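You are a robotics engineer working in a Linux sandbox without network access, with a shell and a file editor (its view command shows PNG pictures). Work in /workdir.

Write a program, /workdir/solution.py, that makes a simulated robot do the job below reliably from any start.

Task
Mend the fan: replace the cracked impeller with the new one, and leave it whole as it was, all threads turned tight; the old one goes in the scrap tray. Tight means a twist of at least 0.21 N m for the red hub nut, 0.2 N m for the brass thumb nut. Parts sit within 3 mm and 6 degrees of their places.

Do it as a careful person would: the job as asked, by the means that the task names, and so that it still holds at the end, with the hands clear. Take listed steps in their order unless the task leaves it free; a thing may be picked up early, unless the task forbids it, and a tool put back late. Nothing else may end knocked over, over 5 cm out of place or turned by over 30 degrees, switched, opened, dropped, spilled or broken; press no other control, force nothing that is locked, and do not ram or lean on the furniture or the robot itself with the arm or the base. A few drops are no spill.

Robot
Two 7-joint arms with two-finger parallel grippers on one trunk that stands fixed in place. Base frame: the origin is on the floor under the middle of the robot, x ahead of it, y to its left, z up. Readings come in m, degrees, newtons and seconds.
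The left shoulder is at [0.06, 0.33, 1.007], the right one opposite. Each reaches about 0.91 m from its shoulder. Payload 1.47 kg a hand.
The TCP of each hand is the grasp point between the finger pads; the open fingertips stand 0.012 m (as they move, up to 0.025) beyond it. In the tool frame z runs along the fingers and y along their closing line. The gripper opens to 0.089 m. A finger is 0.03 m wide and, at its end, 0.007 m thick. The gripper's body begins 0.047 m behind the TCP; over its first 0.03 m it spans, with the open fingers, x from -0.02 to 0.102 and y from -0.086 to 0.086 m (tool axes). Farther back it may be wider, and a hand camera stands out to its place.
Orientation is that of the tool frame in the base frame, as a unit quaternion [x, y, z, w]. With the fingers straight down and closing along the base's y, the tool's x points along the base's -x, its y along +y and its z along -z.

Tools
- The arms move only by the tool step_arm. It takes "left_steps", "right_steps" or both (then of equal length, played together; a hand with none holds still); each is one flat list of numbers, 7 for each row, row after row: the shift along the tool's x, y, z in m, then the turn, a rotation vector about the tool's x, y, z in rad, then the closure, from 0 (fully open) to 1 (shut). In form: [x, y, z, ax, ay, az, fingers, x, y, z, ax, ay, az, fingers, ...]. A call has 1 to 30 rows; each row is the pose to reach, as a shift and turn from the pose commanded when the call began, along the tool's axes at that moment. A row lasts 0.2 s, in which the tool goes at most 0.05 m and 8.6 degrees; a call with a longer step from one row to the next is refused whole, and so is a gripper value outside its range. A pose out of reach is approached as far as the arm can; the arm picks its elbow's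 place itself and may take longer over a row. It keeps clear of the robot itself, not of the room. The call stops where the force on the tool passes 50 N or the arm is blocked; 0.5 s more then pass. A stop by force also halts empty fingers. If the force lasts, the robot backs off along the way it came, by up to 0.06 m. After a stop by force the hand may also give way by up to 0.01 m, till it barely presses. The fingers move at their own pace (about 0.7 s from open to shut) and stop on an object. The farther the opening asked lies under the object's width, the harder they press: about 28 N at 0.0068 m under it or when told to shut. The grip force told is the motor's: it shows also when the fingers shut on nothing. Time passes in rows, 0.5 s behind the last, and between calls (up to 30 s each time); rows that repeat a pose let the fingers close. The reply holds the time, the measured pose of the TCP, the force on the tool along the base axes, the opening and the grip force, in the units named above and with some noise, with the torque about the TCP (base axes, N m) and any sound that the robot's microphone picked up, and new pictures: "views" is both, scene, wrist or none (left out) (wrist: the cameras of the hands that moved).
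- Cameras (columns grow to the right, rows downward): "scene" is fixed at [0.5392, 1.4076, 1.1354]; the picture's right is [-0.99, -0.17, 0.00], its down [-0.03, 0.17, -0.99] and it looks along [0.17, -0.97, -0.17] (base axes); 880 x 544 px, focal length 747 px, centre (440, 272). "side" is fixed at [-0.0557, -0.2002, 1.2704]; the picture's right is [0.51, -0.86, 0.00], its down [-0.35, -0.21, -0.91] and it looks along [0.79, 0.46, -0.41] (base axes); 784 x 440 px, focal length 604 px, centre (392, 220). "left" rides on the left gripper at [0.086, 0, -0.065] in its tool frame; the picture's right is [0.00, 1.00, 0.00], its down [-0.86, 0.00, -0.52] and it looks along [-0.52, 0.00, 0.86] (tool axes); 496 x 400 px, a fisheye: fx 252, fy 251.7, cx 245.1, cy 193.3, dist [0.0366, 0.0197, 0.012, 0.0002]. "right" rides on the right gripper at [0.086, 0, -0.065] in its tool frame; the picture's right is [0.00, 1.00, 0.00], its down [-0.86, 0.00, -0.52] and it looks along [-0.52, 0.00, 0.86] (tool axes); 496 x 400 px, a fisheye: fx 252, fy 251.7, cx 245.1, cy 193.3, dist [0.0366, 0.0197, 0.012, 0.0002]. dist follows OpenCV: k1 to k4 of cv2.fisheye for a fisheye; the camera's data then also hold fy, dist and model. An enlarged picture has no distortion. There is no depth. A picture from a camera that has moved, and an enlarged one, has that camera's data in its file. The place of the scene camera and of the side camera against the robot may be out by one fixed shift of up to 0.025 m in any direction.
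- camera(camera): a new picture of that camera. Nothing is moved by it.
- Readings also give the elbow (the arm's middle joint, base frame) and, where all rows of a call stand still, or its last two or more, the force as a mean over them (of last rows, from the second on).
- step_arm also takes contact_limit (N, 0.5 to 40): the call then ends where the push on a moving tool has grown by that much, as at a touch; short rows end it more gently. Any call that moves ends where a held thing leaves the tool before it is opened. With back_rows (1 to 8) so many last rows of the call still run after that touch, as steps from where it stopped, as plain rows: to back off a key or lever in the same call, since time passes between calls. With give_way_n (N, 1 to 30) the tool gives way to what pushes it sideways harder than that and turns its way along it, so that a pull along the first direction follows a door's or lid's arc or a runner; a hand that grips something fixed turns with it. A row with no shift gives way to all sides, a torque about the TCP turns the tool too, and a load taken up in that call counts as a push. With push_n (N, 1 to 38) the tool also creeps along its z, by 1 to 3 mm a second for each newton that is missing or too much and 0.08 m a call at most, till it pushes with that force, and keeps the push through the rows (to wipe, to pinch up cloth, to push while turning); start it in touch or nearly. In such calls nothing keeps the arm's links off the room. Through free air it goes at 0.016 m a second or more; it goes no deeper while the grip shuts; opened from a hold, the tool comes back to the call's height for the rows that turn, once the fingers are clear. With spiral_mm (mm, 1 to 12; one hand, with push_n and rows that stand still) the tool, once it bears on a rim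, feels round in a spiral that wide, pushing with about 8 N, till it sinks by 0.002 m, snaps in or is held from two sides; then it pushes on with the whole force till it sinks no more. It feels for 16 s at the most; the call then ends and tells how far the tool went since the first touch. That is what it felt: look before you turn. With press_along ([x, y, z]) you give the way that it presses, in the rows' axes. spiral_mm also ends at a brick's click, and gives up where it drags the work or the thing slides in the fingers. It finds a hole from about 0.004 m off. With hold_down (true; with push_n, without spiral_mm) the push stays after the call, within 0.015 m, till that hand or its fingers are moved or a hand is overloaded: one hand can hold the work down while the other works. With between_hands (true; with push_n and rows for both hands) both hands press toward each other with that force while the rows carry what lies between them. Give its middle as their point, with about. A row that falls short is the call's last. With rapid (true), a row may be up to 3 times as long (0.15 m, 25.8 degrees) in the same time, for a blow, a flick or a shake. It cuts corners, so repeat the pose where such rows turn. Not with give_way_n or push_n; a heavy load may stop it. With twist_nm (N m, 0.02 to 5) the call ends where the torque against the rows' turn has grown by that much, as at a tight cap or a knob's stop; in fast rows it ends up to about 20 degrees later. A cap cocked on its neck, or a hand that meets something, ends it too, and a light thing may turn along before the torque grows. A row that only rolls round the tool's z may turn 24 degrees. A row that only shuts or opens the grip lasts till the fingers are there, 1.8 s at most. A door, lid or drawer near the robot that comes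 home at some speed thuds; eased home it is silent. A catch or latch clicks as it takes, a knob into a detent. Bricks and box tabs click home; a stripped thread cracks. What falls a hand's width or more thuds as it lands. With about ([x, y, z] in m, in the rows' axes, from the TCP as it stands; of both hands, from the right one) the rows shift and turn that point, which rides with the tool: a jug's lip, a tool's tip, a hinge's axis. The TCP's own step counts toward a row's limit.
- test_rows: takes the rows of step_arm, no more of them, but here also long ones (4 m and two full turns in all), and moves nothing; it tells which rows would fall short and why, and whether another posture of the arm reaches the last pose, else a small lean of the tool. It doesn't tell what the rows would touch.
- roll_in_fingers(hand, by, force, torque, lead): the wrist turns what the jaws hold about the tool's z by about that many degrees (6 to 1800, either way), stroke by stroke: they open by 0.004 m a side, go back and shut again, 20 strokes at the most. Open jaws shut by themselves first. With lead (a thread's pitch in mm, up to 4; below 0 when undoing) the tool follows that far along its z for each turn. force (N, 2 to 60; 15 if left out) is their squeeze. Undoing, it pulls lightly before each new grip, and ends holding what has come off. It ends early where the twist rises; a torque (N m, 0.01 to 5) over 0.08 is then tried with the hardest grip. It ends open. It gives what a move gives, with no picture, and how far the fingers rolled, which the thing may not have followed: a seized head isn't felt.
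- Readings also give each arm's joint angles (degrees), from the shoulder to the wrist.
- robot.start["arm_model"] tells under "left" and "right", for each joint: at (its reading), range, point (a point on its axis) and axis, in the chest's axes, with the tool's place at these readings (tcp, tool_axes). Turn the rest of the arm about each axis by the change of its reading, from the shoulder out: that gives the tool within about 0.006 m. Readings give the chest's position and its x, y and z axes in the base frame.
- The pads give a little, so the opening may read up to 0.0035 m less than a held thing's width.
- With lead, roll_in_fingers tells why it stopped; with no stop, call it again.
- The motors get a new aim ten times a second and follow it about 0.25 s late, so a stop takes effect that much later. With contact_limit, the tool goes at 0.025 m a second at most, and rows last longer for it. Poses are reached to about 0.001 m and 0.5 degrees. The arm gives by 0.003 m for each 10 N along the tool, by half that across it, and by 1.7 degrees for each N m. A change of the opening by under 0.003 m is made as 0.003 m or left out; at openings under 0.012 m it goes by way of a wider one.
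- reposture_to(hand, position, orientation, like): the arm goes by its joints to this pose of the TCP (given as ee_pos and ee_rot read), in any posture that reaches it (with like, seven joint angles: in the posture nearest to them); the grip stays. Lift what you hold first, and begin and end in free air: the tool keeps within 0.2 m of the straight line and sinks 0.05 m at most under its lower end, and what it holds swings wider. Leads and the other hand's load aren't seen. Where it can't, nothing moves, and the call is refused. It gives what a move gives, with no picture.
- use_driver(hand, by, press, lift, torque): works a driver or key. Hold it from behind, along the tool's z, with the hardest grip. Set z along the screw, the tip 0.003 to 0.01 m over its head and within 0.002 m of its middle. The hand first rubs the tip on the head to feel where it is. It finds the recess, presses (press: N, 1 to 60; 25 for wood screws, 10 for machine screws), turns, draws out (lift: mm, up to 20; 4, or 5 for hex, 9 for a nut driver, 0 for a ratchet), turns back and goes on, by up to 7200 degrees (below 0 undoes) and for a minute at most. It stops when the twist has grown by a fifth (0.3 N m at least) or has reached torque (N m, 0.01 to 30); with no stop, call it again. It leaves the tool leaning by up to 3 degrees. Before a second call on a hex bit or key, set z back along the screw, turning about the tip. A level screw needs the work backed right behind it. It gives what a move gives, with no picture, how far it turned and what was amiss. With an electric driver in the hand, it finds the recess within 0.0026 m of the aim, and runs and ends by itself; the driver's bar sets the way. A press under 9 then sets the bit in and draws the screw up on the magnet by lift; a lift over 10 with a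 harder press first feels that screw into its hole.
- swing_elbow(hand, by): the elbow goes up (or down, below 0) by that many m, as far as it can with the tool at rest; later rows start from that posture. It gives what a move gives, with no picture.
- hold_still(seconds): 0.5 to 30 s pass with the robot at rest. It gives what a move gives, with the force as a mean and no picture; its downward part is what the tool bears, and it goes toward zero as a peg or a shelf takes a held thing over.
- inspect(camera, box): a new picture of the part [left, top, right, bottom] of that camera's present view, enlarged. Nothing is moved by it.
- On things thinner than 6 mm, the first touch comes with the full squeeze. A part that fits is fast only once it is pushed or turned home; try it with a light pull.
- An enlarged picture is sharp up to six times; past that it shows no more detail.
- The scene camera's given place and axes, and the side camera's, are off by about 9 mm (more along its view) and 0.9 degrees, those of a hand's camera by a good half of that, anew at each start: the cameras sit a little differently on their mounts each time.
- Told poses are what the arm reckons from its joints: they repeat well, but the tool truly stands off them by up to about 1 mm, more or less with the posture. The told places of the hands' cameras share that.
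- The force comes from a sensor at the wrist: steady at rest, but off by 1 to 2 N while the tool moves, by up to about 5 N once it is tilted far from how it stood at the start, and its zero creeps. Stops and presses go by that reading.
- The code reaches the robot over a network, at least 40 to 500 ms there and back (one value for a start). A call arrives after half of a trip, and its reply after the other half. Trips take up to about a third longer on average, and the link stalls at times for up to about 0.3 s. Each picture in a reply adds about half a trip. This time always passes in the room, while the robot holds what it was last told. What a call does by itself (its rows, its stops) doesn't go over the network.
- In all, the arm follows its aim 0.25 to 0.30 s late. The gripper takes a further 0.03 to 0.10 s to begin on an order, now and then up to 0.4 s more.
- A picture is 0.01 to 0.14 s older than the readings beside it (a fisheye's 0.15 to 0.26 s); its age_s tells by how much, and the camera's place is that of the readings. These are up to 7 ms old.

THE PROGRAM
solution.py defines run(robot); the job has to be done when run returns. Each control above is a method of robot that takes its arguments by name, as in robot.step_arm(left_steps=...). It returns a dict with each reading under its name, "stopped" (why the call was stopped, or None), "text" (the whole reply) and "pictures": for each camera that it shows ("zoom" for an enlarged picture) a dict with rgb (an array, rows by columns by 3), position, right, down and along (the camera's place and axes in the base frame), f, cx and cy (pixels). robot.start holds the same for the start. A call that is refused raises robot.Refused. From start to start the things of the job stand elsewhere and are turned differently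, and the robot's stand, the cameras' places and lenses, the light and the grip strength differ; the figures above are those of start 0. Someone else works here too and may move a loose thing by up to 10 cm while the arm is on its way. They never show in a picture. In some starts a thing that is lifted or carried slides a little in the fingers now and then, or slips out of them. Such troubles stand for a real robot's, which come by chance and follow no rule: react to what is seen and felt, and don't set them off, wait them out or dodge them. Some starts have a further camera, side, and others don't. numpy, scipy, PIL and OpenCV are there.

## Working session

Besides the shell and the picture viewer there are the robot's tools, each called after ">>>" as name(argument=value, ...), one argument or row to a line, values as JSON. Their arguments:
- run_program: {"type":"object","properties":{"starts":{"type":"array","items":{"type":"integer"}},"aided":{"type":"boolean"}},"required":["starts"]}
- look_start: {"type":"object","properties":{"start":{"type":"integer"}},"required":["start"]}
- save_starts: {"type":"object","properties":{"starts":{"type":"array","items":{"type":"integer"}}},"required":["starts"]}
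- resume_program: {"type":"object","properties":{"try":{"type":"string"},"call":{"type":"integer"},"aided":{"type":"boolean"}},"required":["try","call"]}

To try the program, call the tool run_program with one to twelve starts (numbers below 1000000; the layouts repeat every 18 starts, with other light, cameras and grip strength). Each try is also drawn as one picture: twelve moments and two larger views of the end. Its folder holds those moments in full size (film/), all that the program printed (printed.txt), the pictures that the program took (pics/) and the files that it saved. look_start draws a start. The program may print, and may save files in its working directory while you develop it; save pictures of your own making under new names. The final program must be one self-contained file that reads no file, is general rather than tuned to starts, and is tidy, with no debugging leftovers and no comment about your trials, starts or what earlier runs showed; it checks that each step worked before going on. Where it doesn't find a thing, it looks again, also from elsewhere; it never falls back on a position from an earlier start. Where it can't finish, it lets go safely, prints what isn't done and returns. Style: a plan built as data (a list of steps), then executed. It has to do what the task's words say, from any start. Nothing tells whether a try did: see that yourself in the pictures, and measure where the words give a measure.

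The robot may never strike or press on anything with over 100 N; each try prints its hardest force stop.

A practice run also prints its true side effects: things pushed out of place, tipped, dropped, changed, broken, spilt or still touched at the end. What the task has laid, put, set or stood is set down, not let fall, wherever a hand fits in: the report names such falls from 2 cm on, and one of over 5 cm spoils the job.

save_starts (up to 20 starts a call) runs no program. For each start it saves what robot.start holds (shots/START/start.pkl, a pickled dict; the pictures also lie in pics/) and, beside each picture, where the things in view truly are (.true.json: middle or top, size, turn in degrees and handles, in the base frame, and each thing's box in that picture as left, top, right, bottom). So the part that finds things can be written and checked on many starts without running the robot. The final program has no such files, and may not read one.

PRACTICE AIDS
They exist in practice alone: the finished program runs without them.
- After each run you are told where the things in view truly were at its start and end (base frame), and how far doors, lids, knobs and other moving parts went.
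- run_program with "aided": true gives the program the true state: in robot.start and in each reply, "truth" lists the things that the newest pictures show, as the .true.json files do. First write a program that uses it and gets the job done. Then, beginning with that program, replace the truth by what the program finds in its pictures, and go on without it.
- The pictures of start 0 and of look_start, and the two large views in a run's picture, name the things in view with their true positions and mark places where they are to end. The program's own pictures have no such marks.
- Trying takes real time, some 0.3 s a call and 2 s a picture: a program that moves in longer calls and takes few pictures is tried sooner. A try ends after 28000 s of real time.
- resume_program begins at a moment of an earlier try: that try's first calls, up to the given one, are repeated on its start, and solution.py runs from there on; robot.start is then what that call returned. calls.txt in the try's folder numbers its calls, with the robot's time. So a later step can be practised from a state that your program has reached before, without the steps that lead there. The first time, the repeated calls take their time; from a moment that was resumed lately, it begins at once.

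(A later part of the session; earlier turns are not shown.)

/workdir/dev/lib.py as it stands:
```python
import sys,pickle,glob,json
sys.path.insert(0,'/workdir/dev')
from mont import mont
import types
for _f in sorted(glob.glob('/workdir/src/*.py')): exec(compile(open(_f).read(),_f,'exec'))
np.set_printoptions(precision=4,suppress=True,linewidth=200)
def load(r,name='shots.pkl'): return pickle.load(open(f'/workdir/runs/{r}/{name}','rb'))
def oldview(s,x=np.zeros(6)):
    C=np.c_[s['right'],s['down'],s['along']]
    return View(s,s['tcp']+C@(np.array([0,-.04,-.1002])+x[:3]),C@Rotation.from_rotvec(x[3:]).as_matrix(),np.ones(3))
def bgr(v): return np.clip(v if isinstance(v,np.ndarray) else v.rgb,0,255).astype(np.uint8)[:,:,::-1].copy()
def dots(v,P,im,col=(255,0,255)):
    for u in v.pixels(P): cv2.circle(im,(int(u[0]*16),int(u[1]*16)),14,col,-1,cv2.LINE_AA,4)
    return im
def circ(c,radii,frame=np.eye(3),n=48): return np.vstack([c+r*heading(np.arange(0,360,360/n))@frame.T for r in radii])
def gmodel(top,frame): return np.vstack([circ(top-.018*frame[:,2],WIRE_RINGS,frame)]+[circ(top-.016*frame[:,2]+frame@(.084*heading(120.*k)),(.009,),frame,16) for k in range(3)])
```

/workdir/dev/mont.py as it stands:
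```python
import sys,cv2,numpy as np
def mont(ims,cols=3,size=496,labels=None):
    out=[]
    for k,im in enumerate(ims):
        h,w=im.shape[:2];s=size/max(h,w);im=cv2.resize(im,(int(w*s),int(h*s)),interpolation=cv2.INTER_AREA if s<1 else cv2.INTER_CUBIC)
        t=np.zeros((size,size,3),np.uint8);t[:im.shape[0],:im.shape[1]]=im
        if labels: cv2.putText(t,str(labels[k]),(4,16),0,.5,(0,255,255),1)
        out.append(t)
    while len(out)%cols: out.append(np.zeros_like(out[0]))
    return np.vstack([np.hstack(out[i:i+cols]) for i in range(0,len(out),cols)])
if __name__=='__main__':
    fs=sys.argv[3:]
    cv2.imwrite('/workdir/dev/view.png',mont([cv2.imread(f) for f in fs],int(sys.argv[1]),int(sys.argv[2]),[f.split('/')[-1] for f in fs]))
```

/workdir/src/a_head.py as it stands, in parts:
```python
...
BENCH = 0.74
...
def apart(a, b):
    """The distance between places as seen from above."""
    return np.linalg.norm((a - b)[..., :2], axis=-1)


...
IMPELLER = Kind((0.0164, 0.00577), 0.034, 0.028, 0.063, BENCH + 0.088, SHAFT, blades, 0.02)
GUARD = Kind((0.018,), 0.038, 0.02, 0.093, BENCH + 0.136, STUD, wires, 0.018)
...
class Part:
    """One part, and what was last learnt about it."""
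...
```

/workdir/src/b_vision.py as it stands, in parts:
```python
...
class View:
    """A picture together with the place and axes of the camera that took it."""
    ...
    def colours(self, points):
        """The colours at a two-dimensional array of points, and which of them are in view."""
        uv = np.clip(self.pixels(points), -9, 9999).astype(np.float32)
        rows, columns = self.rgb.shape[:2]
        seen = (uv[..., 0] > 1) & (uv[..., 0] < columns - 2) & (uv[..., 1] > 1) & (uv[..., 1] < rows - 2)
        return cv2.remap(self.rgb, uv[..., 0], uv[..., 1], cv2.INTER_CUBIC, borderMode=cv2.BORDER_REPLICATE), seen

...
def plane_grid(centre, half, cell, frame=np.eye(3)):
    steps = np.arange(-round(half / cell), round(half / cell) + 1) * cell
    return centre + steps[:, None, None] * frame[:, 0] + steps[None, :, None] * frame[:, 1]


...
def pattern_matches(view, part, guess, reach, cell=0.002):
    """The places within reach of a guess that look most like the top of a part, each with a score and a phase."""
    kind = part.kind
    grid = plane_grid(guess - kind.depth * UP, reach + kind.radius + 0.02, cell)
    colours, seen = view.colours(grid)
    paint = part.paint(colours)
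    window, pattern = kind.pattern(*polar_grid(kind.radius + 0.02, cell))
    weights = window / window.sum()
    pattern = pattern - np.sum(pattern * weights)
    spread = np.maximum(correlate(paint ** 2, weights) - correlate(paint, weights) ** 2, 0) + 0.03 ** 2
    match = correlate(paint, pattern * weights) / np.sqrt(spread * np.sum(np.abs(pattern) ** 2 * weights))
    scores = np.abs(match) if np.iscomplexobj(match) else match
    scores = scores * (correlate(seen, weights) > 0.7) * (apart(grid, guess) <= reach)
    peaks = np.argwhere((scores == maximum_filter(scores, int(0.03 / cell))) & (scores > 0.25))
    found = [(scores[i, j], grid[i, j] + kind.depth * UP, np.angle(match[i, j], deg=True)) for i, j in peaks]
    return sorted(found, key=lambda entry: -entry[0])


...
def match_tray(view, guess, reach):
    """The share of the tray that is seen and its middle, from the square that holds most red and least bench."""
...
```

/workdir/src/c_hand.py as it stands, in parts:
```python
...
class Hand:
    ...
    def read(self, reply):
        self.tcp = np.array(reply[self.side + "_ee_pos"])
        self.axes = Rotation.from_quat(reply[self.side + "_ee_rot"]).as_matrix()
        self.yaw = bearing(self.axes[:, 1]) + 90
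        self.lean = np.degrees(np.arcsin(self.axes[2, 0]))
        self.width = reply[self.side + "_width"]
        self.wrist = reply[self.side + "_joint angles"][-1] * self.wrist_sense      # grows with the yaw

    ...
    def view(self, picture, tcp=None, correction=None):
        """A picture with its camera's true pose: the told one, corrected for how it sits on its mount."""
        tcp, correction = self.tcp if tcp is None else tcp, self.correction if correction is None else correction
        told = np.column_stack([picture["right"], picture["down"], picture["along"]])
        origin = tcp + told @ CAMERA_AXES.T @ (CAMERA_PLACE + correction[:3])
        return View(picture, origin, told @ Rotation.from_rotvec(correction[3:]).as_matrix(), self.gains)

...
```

>>> run_program(
  starts=[2,4,6,8,12,13,14,17],
)

```text
start 2: the program ran to its end; ended at 20 s after 12 calls; force stops 0; side effects: none; picture: runs/013_start2/film.png
truly, at the start (base frame, m): fan motor middle [0.63, 0.061, 0.806], turned -137.0 degrees; new impeller middle [0.492, -0.209, 0.754], turned -5.0 degrees; fan guard middle [0.636, 0.054, 0.866], turned -137.0 degrees; red hub nut middle [0.63, 0.061, 0.835], turned -137.0 degrees; brass thumb nut middle [0.688, -0.001, 0.867], turned -137.0 degrees; brass thumb nut middle [0.655, 0.141, 0.867], turned -137.0 degrees; brass thumb nut middle [0.548, 0.042, 0.867], turned -137.0 degrees; cracked impeller middle [0.63, 0.061, 0.814], turned -137.0 degrees; scrap top [0.686, -0.245, 0.744], turned -90.0 degrees
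truly, at the end (base frame, m): fan motor middle [0.63, 0.061, 0.806], turned -137.0 degrees; new impeller middle [0.492, -0.209, 0.754], turned -5.0 degrees; fan guard middle [0.636, 0.054, 0.866], turned -137.0 degrees; red hub nut middle [0.63, 0.061, 0.835], turned -137.0 degrees; brass thumb nut middle [0.688, -0.001, 0.867], turned -137.0 degrees; brass thumb nut middle [0.655, 0.141, 0.867], turned -137.0 degrees; brass thumb nut middle [0.548, 0.042, 0.867], turned -137.0 degrees; cracked impeller middle [0.63, 0.061, 0.814], turned -137.0 degrees; scrap top [0.686, -0.245, 0.744], turned -90.0 degrees; scrap tray middle [0.686, -0.245, 0.755], turned -90.0 degrees

start 4: the program ran to its end; ended at 25 s after 12 calls; force stops 0; side effects: none; picture: runs/013_start4/film.png
truly, at the start (base frame, m): fan motor middle [0.704, 0.178, 0.806], turned -103.0 degrees; new impeller middle [0.488, 0.097, 0.754], turned 65.0 degrees; fan guard middle [0.713, 0.176, 0.866], turned -103.0 degrees; red hub nut middle [0.704, 0.178, 0.835], turned -103.0 degrees; brass thumb nut middle [0.786, 0.16, 0.867], turned -103.0 degrees; brass thumb nut middle [0.679, 0.258, 0.867], turned -103.0 degrees; brass thumb nut middle [0.647, 0.116, 0.867], turned -103.0 degrees; cracked impeller middle [0.704, 0.178, 0.814], turned -103.0 degrees; scrap top [0.578, -0.136, 0.744], turned 24.0 degrees; scrap tray middle [0.578, -0.136, 0.755], turned 24.0 degrees
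truly, at the end (base frame, m): fan motor middle [0.704, 0.178, 0.806], turned -103.0 degrees; new impeller middle [0.488, 0.097, 0.754], turned 65.0 degrees; fan guard middle [0.713, 0.176, 0.866], turned -103.0 degrees; red hub nut middle [0.704, 0.178, 0.835], turned -103.0 degrees; brass thumb nut middle [0.786, 0.16, 0.867], turned -103.0 degrees; brass thumb nut middle [0.679, 0.258, 0.867], turned -103.0 degrees; brass thumb nut middle [0.647, 0.116, 0.867], turned -103.0 degrees; cracked impeller middle [0.704, 0.178, 0.814], turned -103.0 degrees; scrap top [0.578, -0.136, 0.744], turned 24.0 degrees; scrap tray middle [0.578, -0.136, 0.755], turned 24.0 degrees; yellow lead middle [0.532, -0.49, 0.743]

start 6: the program ran to its end; ended at 21 s after 12 calls; force stops 0; side effects: none; picture: runs/013_start6/film.png
truly, at the start (base frame, m): fan motor middle [0.59, 0.348, 0.806], turned -107.0 degrees; new impeller middle [0.452, 0.12, 0.754], turned 164.0 degrees; fan guard middle [0.599, 0.345, 0.866], turned -107.0 degrees; red hub nut middle [0.59, 0.348, 0.835], turned -107.0 degrees; brass thumb nut middle [0.671, 0.323, 0.867], turned -107.0 degrees; brass thumb nut middle [0.572, 0.43, 0.867], turned -107.0 degrees; brass thumb nut middle [0.529, 0.291, 0.867], turned -107.0 degrees; cracked impeller middle [0.591, 0.348, 0.814], turned -107.0 degrees; scrap top [0.636, -0.095, 0.744], turned -90.0 degrees; scrap tray middle [0.636, -0.095, 0.755], turned -90.0 degrees
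truly, at the end (base frame, m): fan motor middle [0.59, 0.348, 0.806], turned -107.0 degrees; new impeller middle [0.452, 0.12, 0.754], turned 164.0 degrees; fan guard middle [0.599, 0.345, 0.866], turned -107.0 degrees; red hub nut middle [0.59, 0.348, 0.835], turned -107.0 degrees; brass thumb nut middle [0.671, 0.323, 0.867], turned -107.0 degrees; brass thumb nut middle [0.572, 0.43, 0.867], turned -107.0 degrees; brass thumb nut middle [0.529, 0.291, 0.867], turned -107.0 degrees; cracked impeller middle [0.591, 0.348, 0.814], turned -107.0 degrees; scrap top [0.636, -0.095, 0.744], turned -90.0 degrees; scrap tray middle [0.636, -0.095, 0.755], turned -90.0 degrees; yellow lead middle [0.482, -0.49, 0.743]; yellow plug middle [0.61, -0.46, 0.748], turned -90.0 degrees

start 8: the program ran to its end; ended at 20 s after 12 calls; force stops 0; side effects: none; picture: runs/013_start8/film.png
truly, at the start (base frame, m): fan motor middle [0.48, 0.031, 0.806], turned -109.0 degrees; new impeller middle [0.356, -0.231, 0.754], turned -58.0 degrees; fan guard middle [0.488, 0.029, 0.866], turned -109.0 degrees; red hub nut middle [0.48, 0.031, 0.835], turned -109.0 degrees; brass thumb nut middle [0.56, 0.004, 0.867], turned -109.0 degrees; brass thumb nut middle [0.464, 0.114, 0.867], turned -109.0 degrees; brass thumb nut middle [0.417, -0.024, 0.867], turned -109.0 degrees; cracked impeller middle [0.48, 0.032, 0.814], turned -109.0 degrees; scrap top [0.586, -0.195, 0.744], turned -90.0 degrees; scrap tray middle [0.586, -0.195, 0.755], turned -90.0 degrees; leaflet middle [0.75, 0.141, 0.873], turned -99.0 degrees
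truly, at the end (base frame, m): fan motor middle [0.48, 0.031, 0.806], turned -109.0 degrees; new impeller middle [0.356, -0.231, 0.754], turned -58.0 degrees; fan guard middle [0.488, 0.029, 0.866], turned -109.0 degrees; red hub nut middle [0.48, 0.031, 0.835], turned -109.0 degrees; brass thumb nut middle [0.56, 0.004, 0.867], turned -109.0 degrees; brass thumb nut middle [0.464, 0.114, 0.867], turned -109.0 degrees; brass thumb nut middle [0.417, -0.024, 0.867], turned -109.0 degrees; cracked impeller middle [0.48, 0.032, 0.814], turned -109.0 degrees; scrap top [0.586, -0.195, 0.744], turned -90.0 degrees; scrap tray middle [0.586, -0.195, 0.755], turned -90.0 degrees; yellow lead middle [0.432, -0.59, 0.743]; yellow plug middle [0.56, -0.56, 0.748], turned -90.0 degrees

start 12: the program ran to its end; ended at 22 s after 12 calls; force stops 0; side effects: none; picture: runs/013_start12/film.png
truly, at the start (base frame, m): fan motor middle [0.69, 0.063, 0.806], turned -97.0 degrees; new impeller middle [0.537, -0.244, 0.754], turned -43.0 degrees; fan guard middle [0.699, 0.062, 0.866], turned -97.0 degrees; red hub nut middle [0.69, 0.063, 0.835], turned -97.0 degrees; brass thumb nut middle [0.773, 0.053, 0.867], turned -97.0 degrees; brass thumb nut middle [0.657, 0.14, 0.867], turned -97.0 degrees; brass thumb nut middle [0.64, -0.004, 0.867], turned -97.0 degrees; cracked impeller middle [0.69, 0.064, 0.814], turned -97.0 degrees; scrap top [0.736, -0.245, 0.744], turned -90.0 degrees; scrap tray middle [0.736, -0.245, 0.755], turned -90.0 degrees
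truly, at the end (base frame, m): fan motor middle [0.69, 0.063, 0.806], turned -97.0 degrees; new impeller middle [0.537, -0.244, 0.754], turned -43.0 degrees; fan guard middle [0.699, 0.062, 0.866], turned -97.0 degrees; red hub nut middle [0.69, 0.063, 0.835], turned -97.0 degrees; brass thumb nut middle [0.773, 0.053, 0.867], turned -97.0 degrees; brass thumb nut middle [0.657, 0.14, 0.867], turned -97.0 degrees; brass thumb nut middle [0.64, -0.004, 0.867], turned -97.0 degrees; cracked impeller middle [0.69, 0.064, 0.814], turned -97.0 degrees; scrap top [0.736, -0.245, 0.744], turned -90.0 degrees

start 13: the program ran to its end; ended at 20 s after 12 calls; force stops 0; side effects: none; picture: runs/013_start13/film.png
truly, at the start (base frame, m): fan motor middle [0.656, 0.119, 0.806], turned -65.0 degrees; new impeller middle [0.462, -0.161, 0.754], turned 65.0 degrees; fan guard middle [0.664, 0.122, 0.866], turned -65.0 degrees; red hub nut middle [0.656, 0.119, 0.835], turned -65.0 degrees; brass thumb nut middle [0.732, 0.154, 0.867], turned -65.0 degrees; brass thumb nut middle [0.587, 0.167, 0.867], turned -65.0 degrees; brass thumb nut middle [0.649, 0.035, 0.867], turned -65.0 degrees; cracked impeller middle [0.656, 0.119, 0.814], turned -65.0 degrees; scrap top [0.686, -0.245, 0.744], turned -90.0 degrees
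truly, at the end (base frame, m): fan motor middle [0.656, 0.119, 0.806], turned -65.0 degrees; new impeller middle [0.462, -0.161, 0.754], turned 65.0 degrees; fan guard middle [0.664, 0.122, 0.866], turned -65.0 degrees; red hub nut middle [0.656, 0.119, 0.835], turned -65.0 degrees; brass thumb nut middle [0.732, 0.154, 0.867], turned -65.0 degrees; brass thumb nut middle [0.587, 0.167, 0.867], turned -65.0 degrees; brass thumb nut middle [0.649, 0.035, 0.867], turned -65.0 degrees; cracked impeller middle [0.656, 0.119, 0.814], turned -65.0 degrees; scrap top [0.686, -0.245, 0.744], turned -90.0 degrees; scrap tray middle [0.686, -0.245, 0.755], turned -90.0 degrees

start 14: the program ran to its end; ended at 20 s after 12 calls; force stops 0; side effects: none; picture: runs/013_start14/film.png
truly, at the start (base frame, m): fan motor middle [0.616, 0.125, 0.806], turned -138.0 degrees; new impeller middle [0.507, -0.1, 0.754], turned -2.0 degrees; fan guard middle [0.621, 0.119, 0.866], turned -138.0 degrees; red hub nut middle [0.616, 0.125, 0.835], turned -138.0 degrees; brass thumb nut middle [0.672, 0.063, 0.867], turned -138.0 degrees; brass thumb nut middle [0.641, 0.205, 0.867], turned -138.0 degrees; brass thumb nut middle [0.533, 0.108, 0.867], turned -138.0 degrees; cracked impeller middle [0.616, 0.126, 0.814], turned -138.0 degrees; scrap top [0.461, -0.296, 0.744], turned -16.0 degrees; scrap tray middle [0.461, -0.296, 0.755], turned -16.0 degrees
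truly, at the end (base frame, m): fan motor middle [0.616, 0.125, 0.806], turned -138.0 degrees; new impeller middle [0.507, -0.1, 0.754], turned -2.0 degrees; fan guard middle [0.621, 0.119, 0.866], turned -138.0 degrees; red hub nut middle [0.616, 0.125, 0.835], turned -138.0 degrees; brass thumb nut middle [0.672, 0.063, 0.867], turned -138.0 degrees; brass thumb nut middle [0.641, 0.205, 0.867], turned -138.0 degrees; brass thumb nut middle [0.533, 0.108, 0.867], turned -138.0 degrees; cracked impeller middle [0.616, 0.126, 0.814], turned -138.0 degrees; scrap top [0.461, -0.296, 0.744], turned -16.0 degrees; scrap tray middle [0.461, -0.296, 0.755], turned -16.0 degrees; yellow lead middle [0.482, -0.64, 0.743]

start 17: the program ran to its end; ended at 25 s after 12 calls; force stops 0; side effects: none; picture: runs/013_start17/film.png
truly, at the start (base frame, m): fan motor middle [0.62, 0.321, 0.806], turned -86.0 degrees; new impeller middle [0.449, 0.058, 0.754], turned -158.0 degrees; fan guard middle [0.629, 0.322, 0.866], turned -86.0 degrees; red hub nut middle [0.62, 0.321, 0.835], turned -86.0 degrees; brass thumb nut middle [0.704, 0.327, 0.867], turned -86.0 degrees; brass thumb nut middle [0.573, 0.391, 0.867], turned -86.0 degrees; brass thumb nut middle [0.583, 0.246, 0.867], turned -86.0 degrees; cracked impeller middle [0.62, 0.321, 0.814], turned -86.0 degrees; scrap top [0.636, -0.045, 0.744], turned -90.0 degrees
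truly, at the end (base frame, m): fan motor middle [0.62, 0.321, 0.806], turned -86.0 degrees; new impeller middle [0.449, 0.058, 0.754], turned -158.0 degrees; fan guard middle [0.629, 0.322, 0.866], turned -86.0 degrees; red hub nut middle [0.62, 0.321, 0.835], turned -86.0 degrees; brass thumb nut middle [0.704, 0.327, 0.867], turned -86.0 degrees; brass thumb nut middle [0.573, 0.391, 0.867], turned -86.0 degrees; brass thumb nut middle [0.583, 0.246, 0.867], turned -86.0 degrees; cracked impeller middle [0.62, 0.321, 0.814], turned -86.0 degrees; scrap top [0.636, -0.045, 0.744], turned -90.0 degrees; yellow lead middle [0.482, -0.44, 0.743]; scrap tray middle [0.636, -0.045, 0.755], turned -90.0 degrees; yellow plug middle [0.61, -0.47, 0.748], turned -90.0 degrees
```

```bash
cd /workdir/dev && cat > sv.py <<'E'
from lib import *
runs=sorted(glob.glob('/workdir/runs/01[23]_*'),key=lambda r:int(r.split('start')[1]))
def views(r): return [View(s['pic'],s['origin'],s['axes'],s['gains']) for s in pickle.load(open(r+'/survey.pkl','rb'))]
if __name__=='__main__':
    ims=[]
    G=Part('g',GUARD,dark_wire);N=Part('n',IMPELLER,white)
    for r in runs:
        V=views(r);print(r[-7:])
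        for nm,p,z in(('guard',G,.876),('new',N,.768)):
            m=sorted([(round(float(s),2),k,np.round(t[:2],3).tolist()) for k,v in enumerate(V) for s,t,_ in pattern_matches(v,p,np.array([.6,v.origin[1],z]),.3)[:3]],reverse=True)
            print('  ',nm,m[:5])
        print('   tray',[(round(s,2),np.round(t[:2],3).tolist()) for s,t in[match_tray(v,np.array([.62,v.origin[1]-.05,0]),.3) for v in V[1:]]])
        ims+=[bgr(v) for v in V]
    cv2.imwrite('view.png',mont(ims[:4]+ims[16:20]+ims[24:28],4,460))
E
time python sv.py
```

```text
_start0
   guard [(0.52, 1, [0.666, 0.302]), (0.47, 2, [0.666, 0.304]), (0.43, 0, [0.668, 0.301])]
   new [(0.53, 2, [0.598, 0.026]), (0.51, 3, [0.598, 0.027]), (0.46, 1, [0.6, 0.03]), (0.35, 1, [0.598, 0.102]), (0.34, 2, [0.598, 0.104])]
   tray [(0.37, [0.766, 0.018]), (1.0, [0.786, -0.04]), (0.99, [0.784, -0.041])]
_start2
   guard [(0.42, 3, [0.628, 0.064]), (0.41, 2, [0.628, 0.066]), (0.26, 1, [0.626, 0.073])]
   new [(0.52, 3, [0.49, -0.202]), (0.33, 0, [0.684, 0.798]), (0.33, 0, [0.628, 0.798]), (0.32, 2, [0.456, -0.13]), (0.31, 3, [0.46, -0.132])]
   tray [(0.0, [0.15, -0.191]), (0.97, [0.68, -0.226]), (0.97, [0.682, -0.236])]
_start3
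   guard [(0.4, 1, [0.588, 0.299]), (0.35, 2, [0.59, 0.296]), (0.35, 0, [0.586, 0.304])]
   new [(0.52, 2, [0.486, 0.006]), (0.5, 3, [0.488, 0.004]), (0.33, 1, [0.508, 0.079]), (0.33, 0, [0.678, 0.836]), (0.32, 3, [0.51, -0.068])]
   tray [(0.79, [0.688, -0.013]), (0.96, [0.708, -0.036]), (0.97, [0.71, -0.044])]
_start4
   guard [(0.41, 2, [0.71, 0.175]), (0.4, 1, [0.712, 0.172])]
   new [(0.51, 2, [0.492, 0.093]), (0.5, 1, [0.49, 0.088]), (0.49, 3, [0.492, 0.096]), (0.33, 3, [0.472, 0.022]), (0.33, 2, [0.47, 0.169])]
   tray [(0.0, [0.15, -0.19]), (1.0, [0.582, -0.141]), (1.0, [0.582, -0.14])]
_start6
   guard [(0.6, 1, [0.596, 0.348]), (0.47, 0, [0.596, 0.35]), (0.46, 2, [0.594, 0.349])]
   new [(0.51, 2, [0.458, 0.121]), (0.49, 1, [0.458, 0.122]), (0.42, 3, [0.458, 0.124]), (0.33, 3, [0.47, 0.046]), (0.33, 1, [0.536, 0.11])]
   tray [(0.33, [0.644, -0.018]), (0.99, [0.642, -0.091]), (0.99, [0.642, -0.094])]
_start8
   guard [(0.49, 2, [0.476, 0.032]), (0.36, 3, [0.474, 0.031])]
   new [(0.5, 3, [0.352, -0.233]), (0.35, 0, [0.578, 0.846]), (0.34, 0, [0.632, 0.844]), (0.33, 0, [0.604, 0.846]), (0.29, 3, [0.426, -0.253])]
   tray [(0.0, [0.15, -0.191]), (0.97, [0.582, -0.186]), (0.98, [0.582, -0.193])]
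start12
   guard [(0.36, 2, [0.698, 0.061]), (0.35, 3, [0.698, 0.067]), (0.3, 1, [0.698, 0.055])]
   new [(0.53, 3, [0.542, -0.247]), (0.35, 3, [0.478, -0.295]), (0.35, 2, [0.562, -0.177]), (0.34, 3, [0.564, -0.171]), (0.34, 0, [0.742, 0.794])]
   tray [(-0.0, [0.15, -0.191]), (0.73, [0.742, -0.215]), (1.0, [0.744, -0.247])]
start13
   guard [(0.35, 3, [0.654, 0.119]), (0.33, 2, [0.654, 0.124])]
   new [(0.54, 3, [0.464, -0.155]), (0.51, 2, [0.466, -0.15]), (0.35, 0, [0.684, 0.792]), (0.35, 0, [0.63, 0.848]), (0.33, 2, [0.524, -0.102])]
   tray [(-0.0, [0.15, -0.191]), (0.97, [0.684, -0.226]), (0.96, [0.684, -0.235])]
start14
   guard [(0.58, 2, [0.614, 0.128]), (0.43, 1, [0.612, 0.13]), (0.37, 3, [0.618, 0.131])]
   new [(0.53, 3, [0.506, -0.095]), (0.52, 2, [0.504, -0.094]), (0.35, 0, [0.638, 0.797]), (0.34, 0, [0.582, 0.797]), (0.33, 0, [0.692, 0.797])]
   tray [(0.0, [0.15, -0.19]), (0.17, [0.486, -0.208]), (0.94, [0.462, -0.285])]
start17
   guard [(0.51, 1, [0.622, 0.319]), (0.46, 0, [0.626, 0.322]), (0.4, 2, [0.62, 0.319])]
   new [(0.51, 2, [0.452, 0.055]), (0.5, 3, [0.45, 0.054]), (0.33, 3, [0.424, -0.018]), (0.33, 2, [0.436, 0.129]), (0.33, 1, [0.516, 0.097])]
   tray [(0.86, [0.642, -0.019]), (0.99, [0.64, -0.043]), (0.97, [0.636, -0.046])]
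real	0m18.082s
user	0m17.197s
sys	0m1.321s
```

View /workdir/dev/view.png

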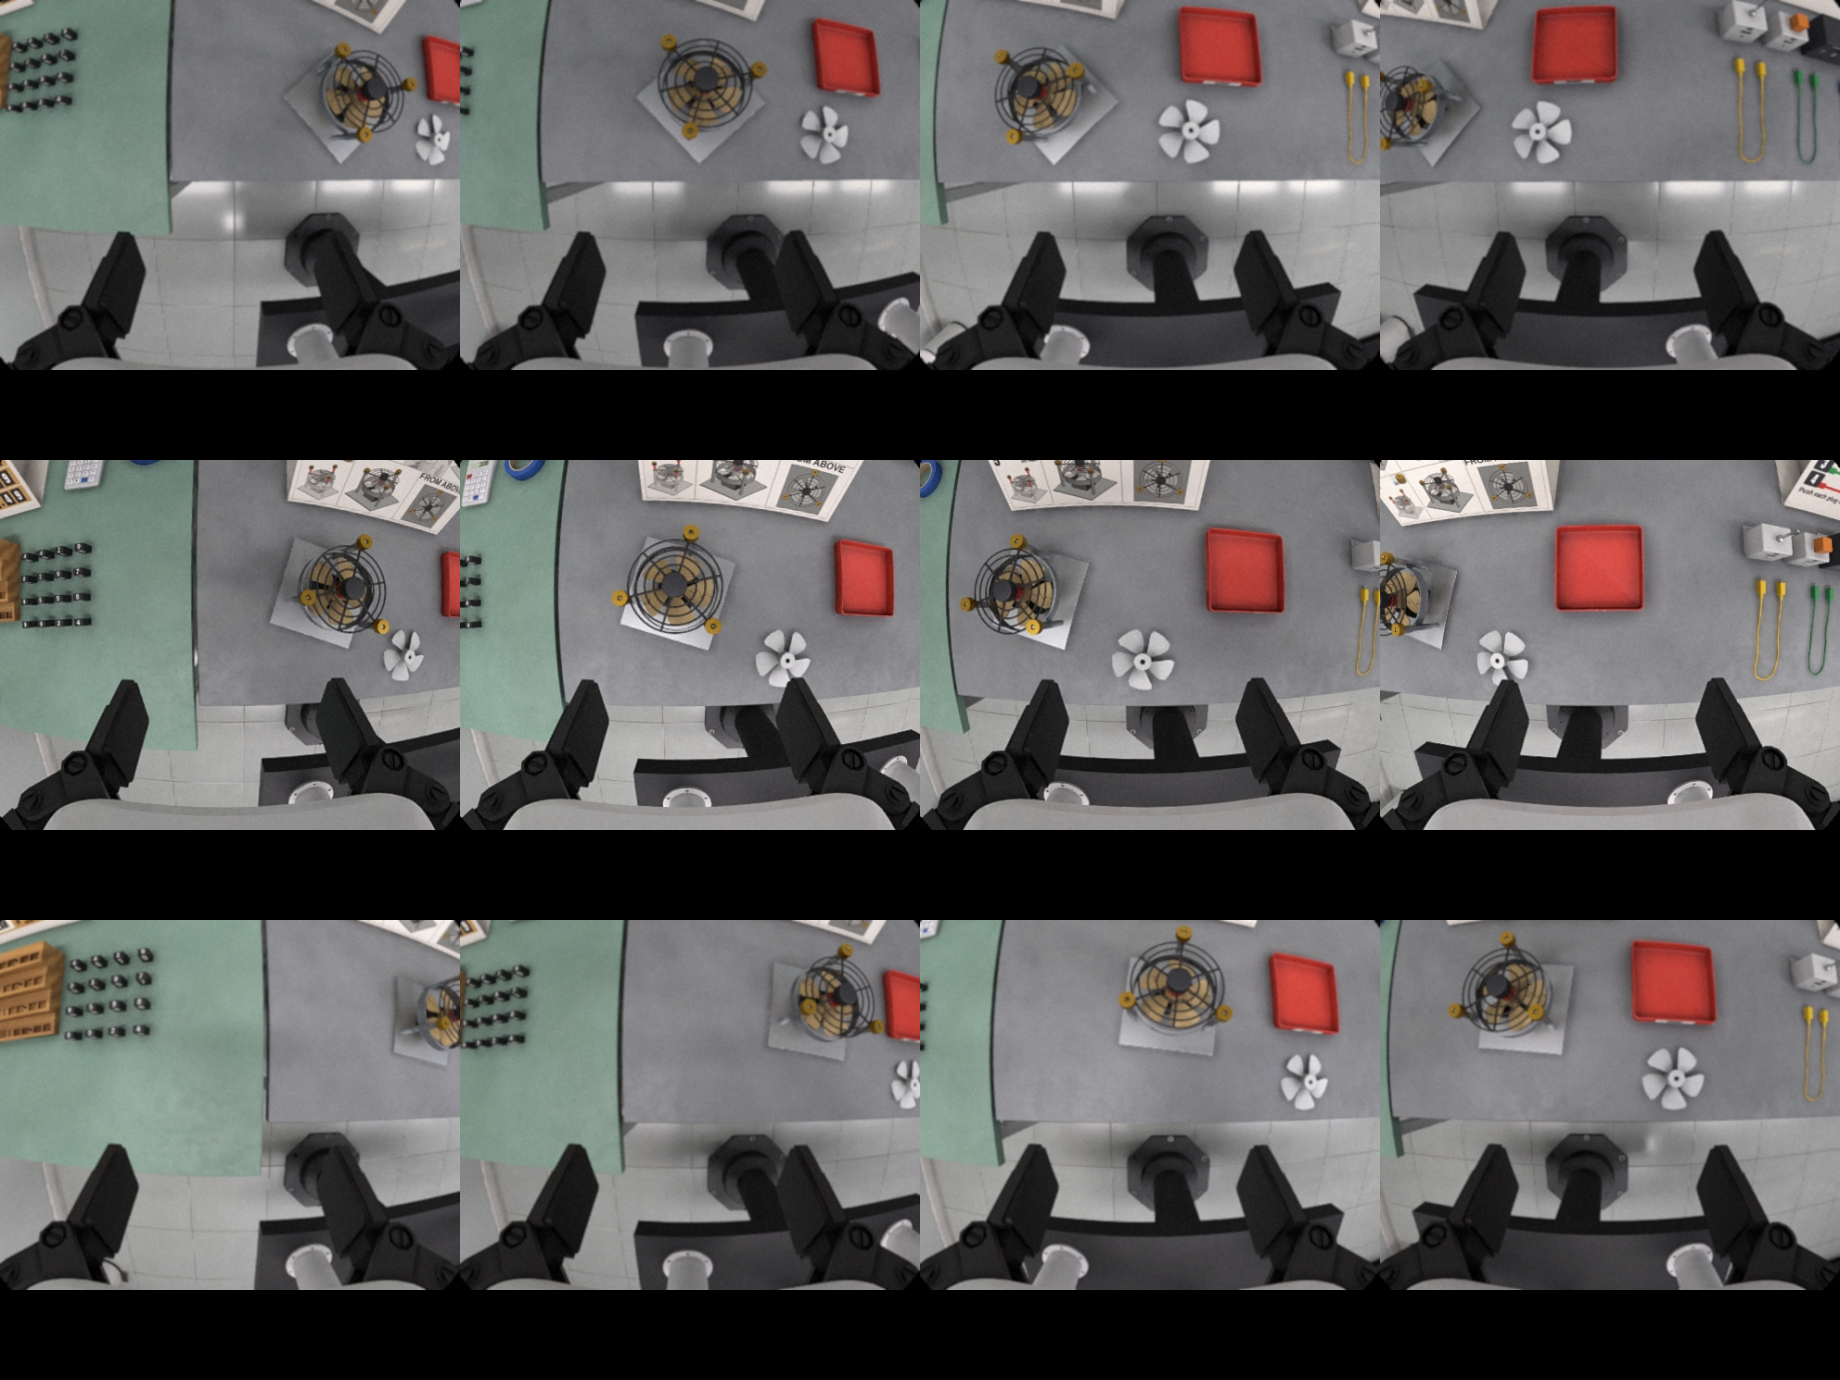

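```bash
cd /workdir && python - <<'E'
p='src/b_vision.py';t=open(p).read()
t=t.replace("(scores > 0.25))","(scores > 0.2))")
t+='''def bare_bench(views, fan, foremost):
    """A grid of places on the bench, and which of them some view shows bare. Its front edge lies before an x."""
    cell = 0.0025
    grid = plane_grid(np.array([0.55, 0.15, BENCH]), 0.55, cell)
    samples = [view.colours(grid) for view in views]
    shades = np.array([cv2.GaussianBlur(np.log(np.maximum(colours, 5)), (0, 0), 1.3) for colours, _ in samples])
    near = np.array([seen & (apart(grid, view.origin) < 0.4) for view, (_, seen) in zip(views, samples)])
    round_fan = (np.abs(apart(grid, fan) - 0.19) < 0.04) & (grid[..., 0] > foremost)
    unusual = shades - np.median(shades[near & round_fan], axis=0)
    brightness = unusual.mean(-1)
    forward, sideways = (np.linalg.norm(slope, axis=-1) for slope in np.gradient(shades, axis=(1, 2)))
    bare = (near & (np.abs(brightness) < 0.45) & (np.ptp(unusual, axis=-1) < 0.13)
            & (np.hypot(forward, sideways) < 0.04)).any(0)

    ahead = near & np.array([np.abs(grid[..., 1] - view.origin[1]) < 0.11 for view in views])
    edge = np.sum(np.minimum(forward, 0.03) * ahead, axis=(0, 2)) / np.maximum(ahead.sum((0, 2)), 1)
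    lines = grid[(edge > 0.018) & (grid[:, 0, 0] < foremost), 0, 0]
    bare &= grid[..., 0] > (lines.max() if len(lines) else foremost)
    return grid[::2, ::2], bare[::2, ::2]


'''
open(p,'w').write(t)
E
cd dev && cat > sv2.py <<'E'
from sv import *
ims=[]
G=Part('g',GUARD,dark_wire);N=Part('n',IMPELLER,white)
src=open('/workdir/src/b_vision.py').read()
exec(src[src.index('def bare_bench'):].replace("    bare &= grid","    print(np.round(edge[np.abs(grid[:,0,0]-lines.max()-.02)<.05]*1000).astype(int),round(lines.max(),3),foremost)\n    bare &= grid"))
for r in runs:
    V=views(r)
    best=lambda p,z:max([m for v in V for m in pattern_matches(v,p,np.array([.6,v.origin[1],z]),.3)[:1]],key=lambda m:m[0])[1]
    fan,new=best(G,.876),best(N,.768)
    grid,bare=bare_bench(V,fan,min(fan[0]-.095,new[0]-.017))
    k=np.argmin([np.abs(grid[...,1]-v.origin[1]) for v in V],0)
    im=bgr(np.choose(k[...,None],[v.colours(grid)[0] for v in V]));im[bare,1]=np.minimum(im[bare,1].astype(int)+0,255);im[bare,0]=255
    ims.append(im[::-1,::-1][30:190].copy())
cv2.imwrite('view.png',np.vstack([np.hstack([cv2.resize(i,None,fx=2.1,fy=2.1) for i in (ims+[ims[0]*0]*2)[k:k+4]]) for k in(0,4,8)]))
E
python sv2.py
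```

```text
[17 17 18 17 16 13  9 12 20 24 23 23 22 18  7  5  5  5  5  5  5  6  7  7  8  8  8  8  9  9  9  8  8  8  9  9  9  9 10 10] 0.5 0.571
[22 21 21 20 20 21 24 24 25 25 25 19  6  6  6  6  6  6  7  8  8  9  9  8  7  7  6  6  7  8  8  8  8  8  9  8  8  7  8] 0.405 0.473
[21 23 25 24 23 22 22 23 25 25 26 27 24 16  6  7  8  8  8  7  8  8  9  9  8  8  8  7  7  8 10 11 11 10 11 11 11 11 10 11] 0.4 0.469
[14 13 13 13 13 14 17 22 26 27 28 27 20  6  8  8  7  7  8  9 10 11 11 11 11 10  9  9  9 10 11 11 11 11 11 12 13 13 12 12] 0.408 0.475
[16 16 16 16 17 17 16 23 29 29 28 26 21 14  6  6  6  7  7  7  7  6  7  8  8  8  8  8  8  8  8  9 10 10 10 10 10 10 10 10] 0.36 0.44099999999999995
[21 21 21 22 23 25 21 24 25 25 24 19  8  5  5  6  7  7  8  8  7  7  7  7  7  7  7  7  7  8  8  9  9 10 10 11 10 10 10] 0.3 0.33499999999999996
[23 24 24 24 24 23 23 20 13 14 20 19 18 15 11  8  6  6  6  6  5  5  6  6  6  6  6  6  6  6  6  6  6  6  6  6  6  6  6  5] 0.45 0.5249999999999999
[21 20 20 21 21 22 23 23 24 24 24 20  9  9  9  9  9  9 10 11 12 12 12 11 10  9  9 10 11 11 10  9 10 10 10  9  8  8  8] 0.41 0.44699999999999995
[ 9 10 11 11 12 15 19 21 23 24 24 23 22 10  5  5  6  6  6  7  6  6  7  7  7  7  7  6  6  7  8  9  8  8  9 10 10  9  9  9] 0.355 0.489
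[15 15 16 16 16 17 27 30 30 29 24 20 10  6  7  7  7  7  8  8  9  9  9  8  8  9  9  9  9 10  9  9  9  9 10  9  9  9 10] 0.358 0.43499999999999994
```

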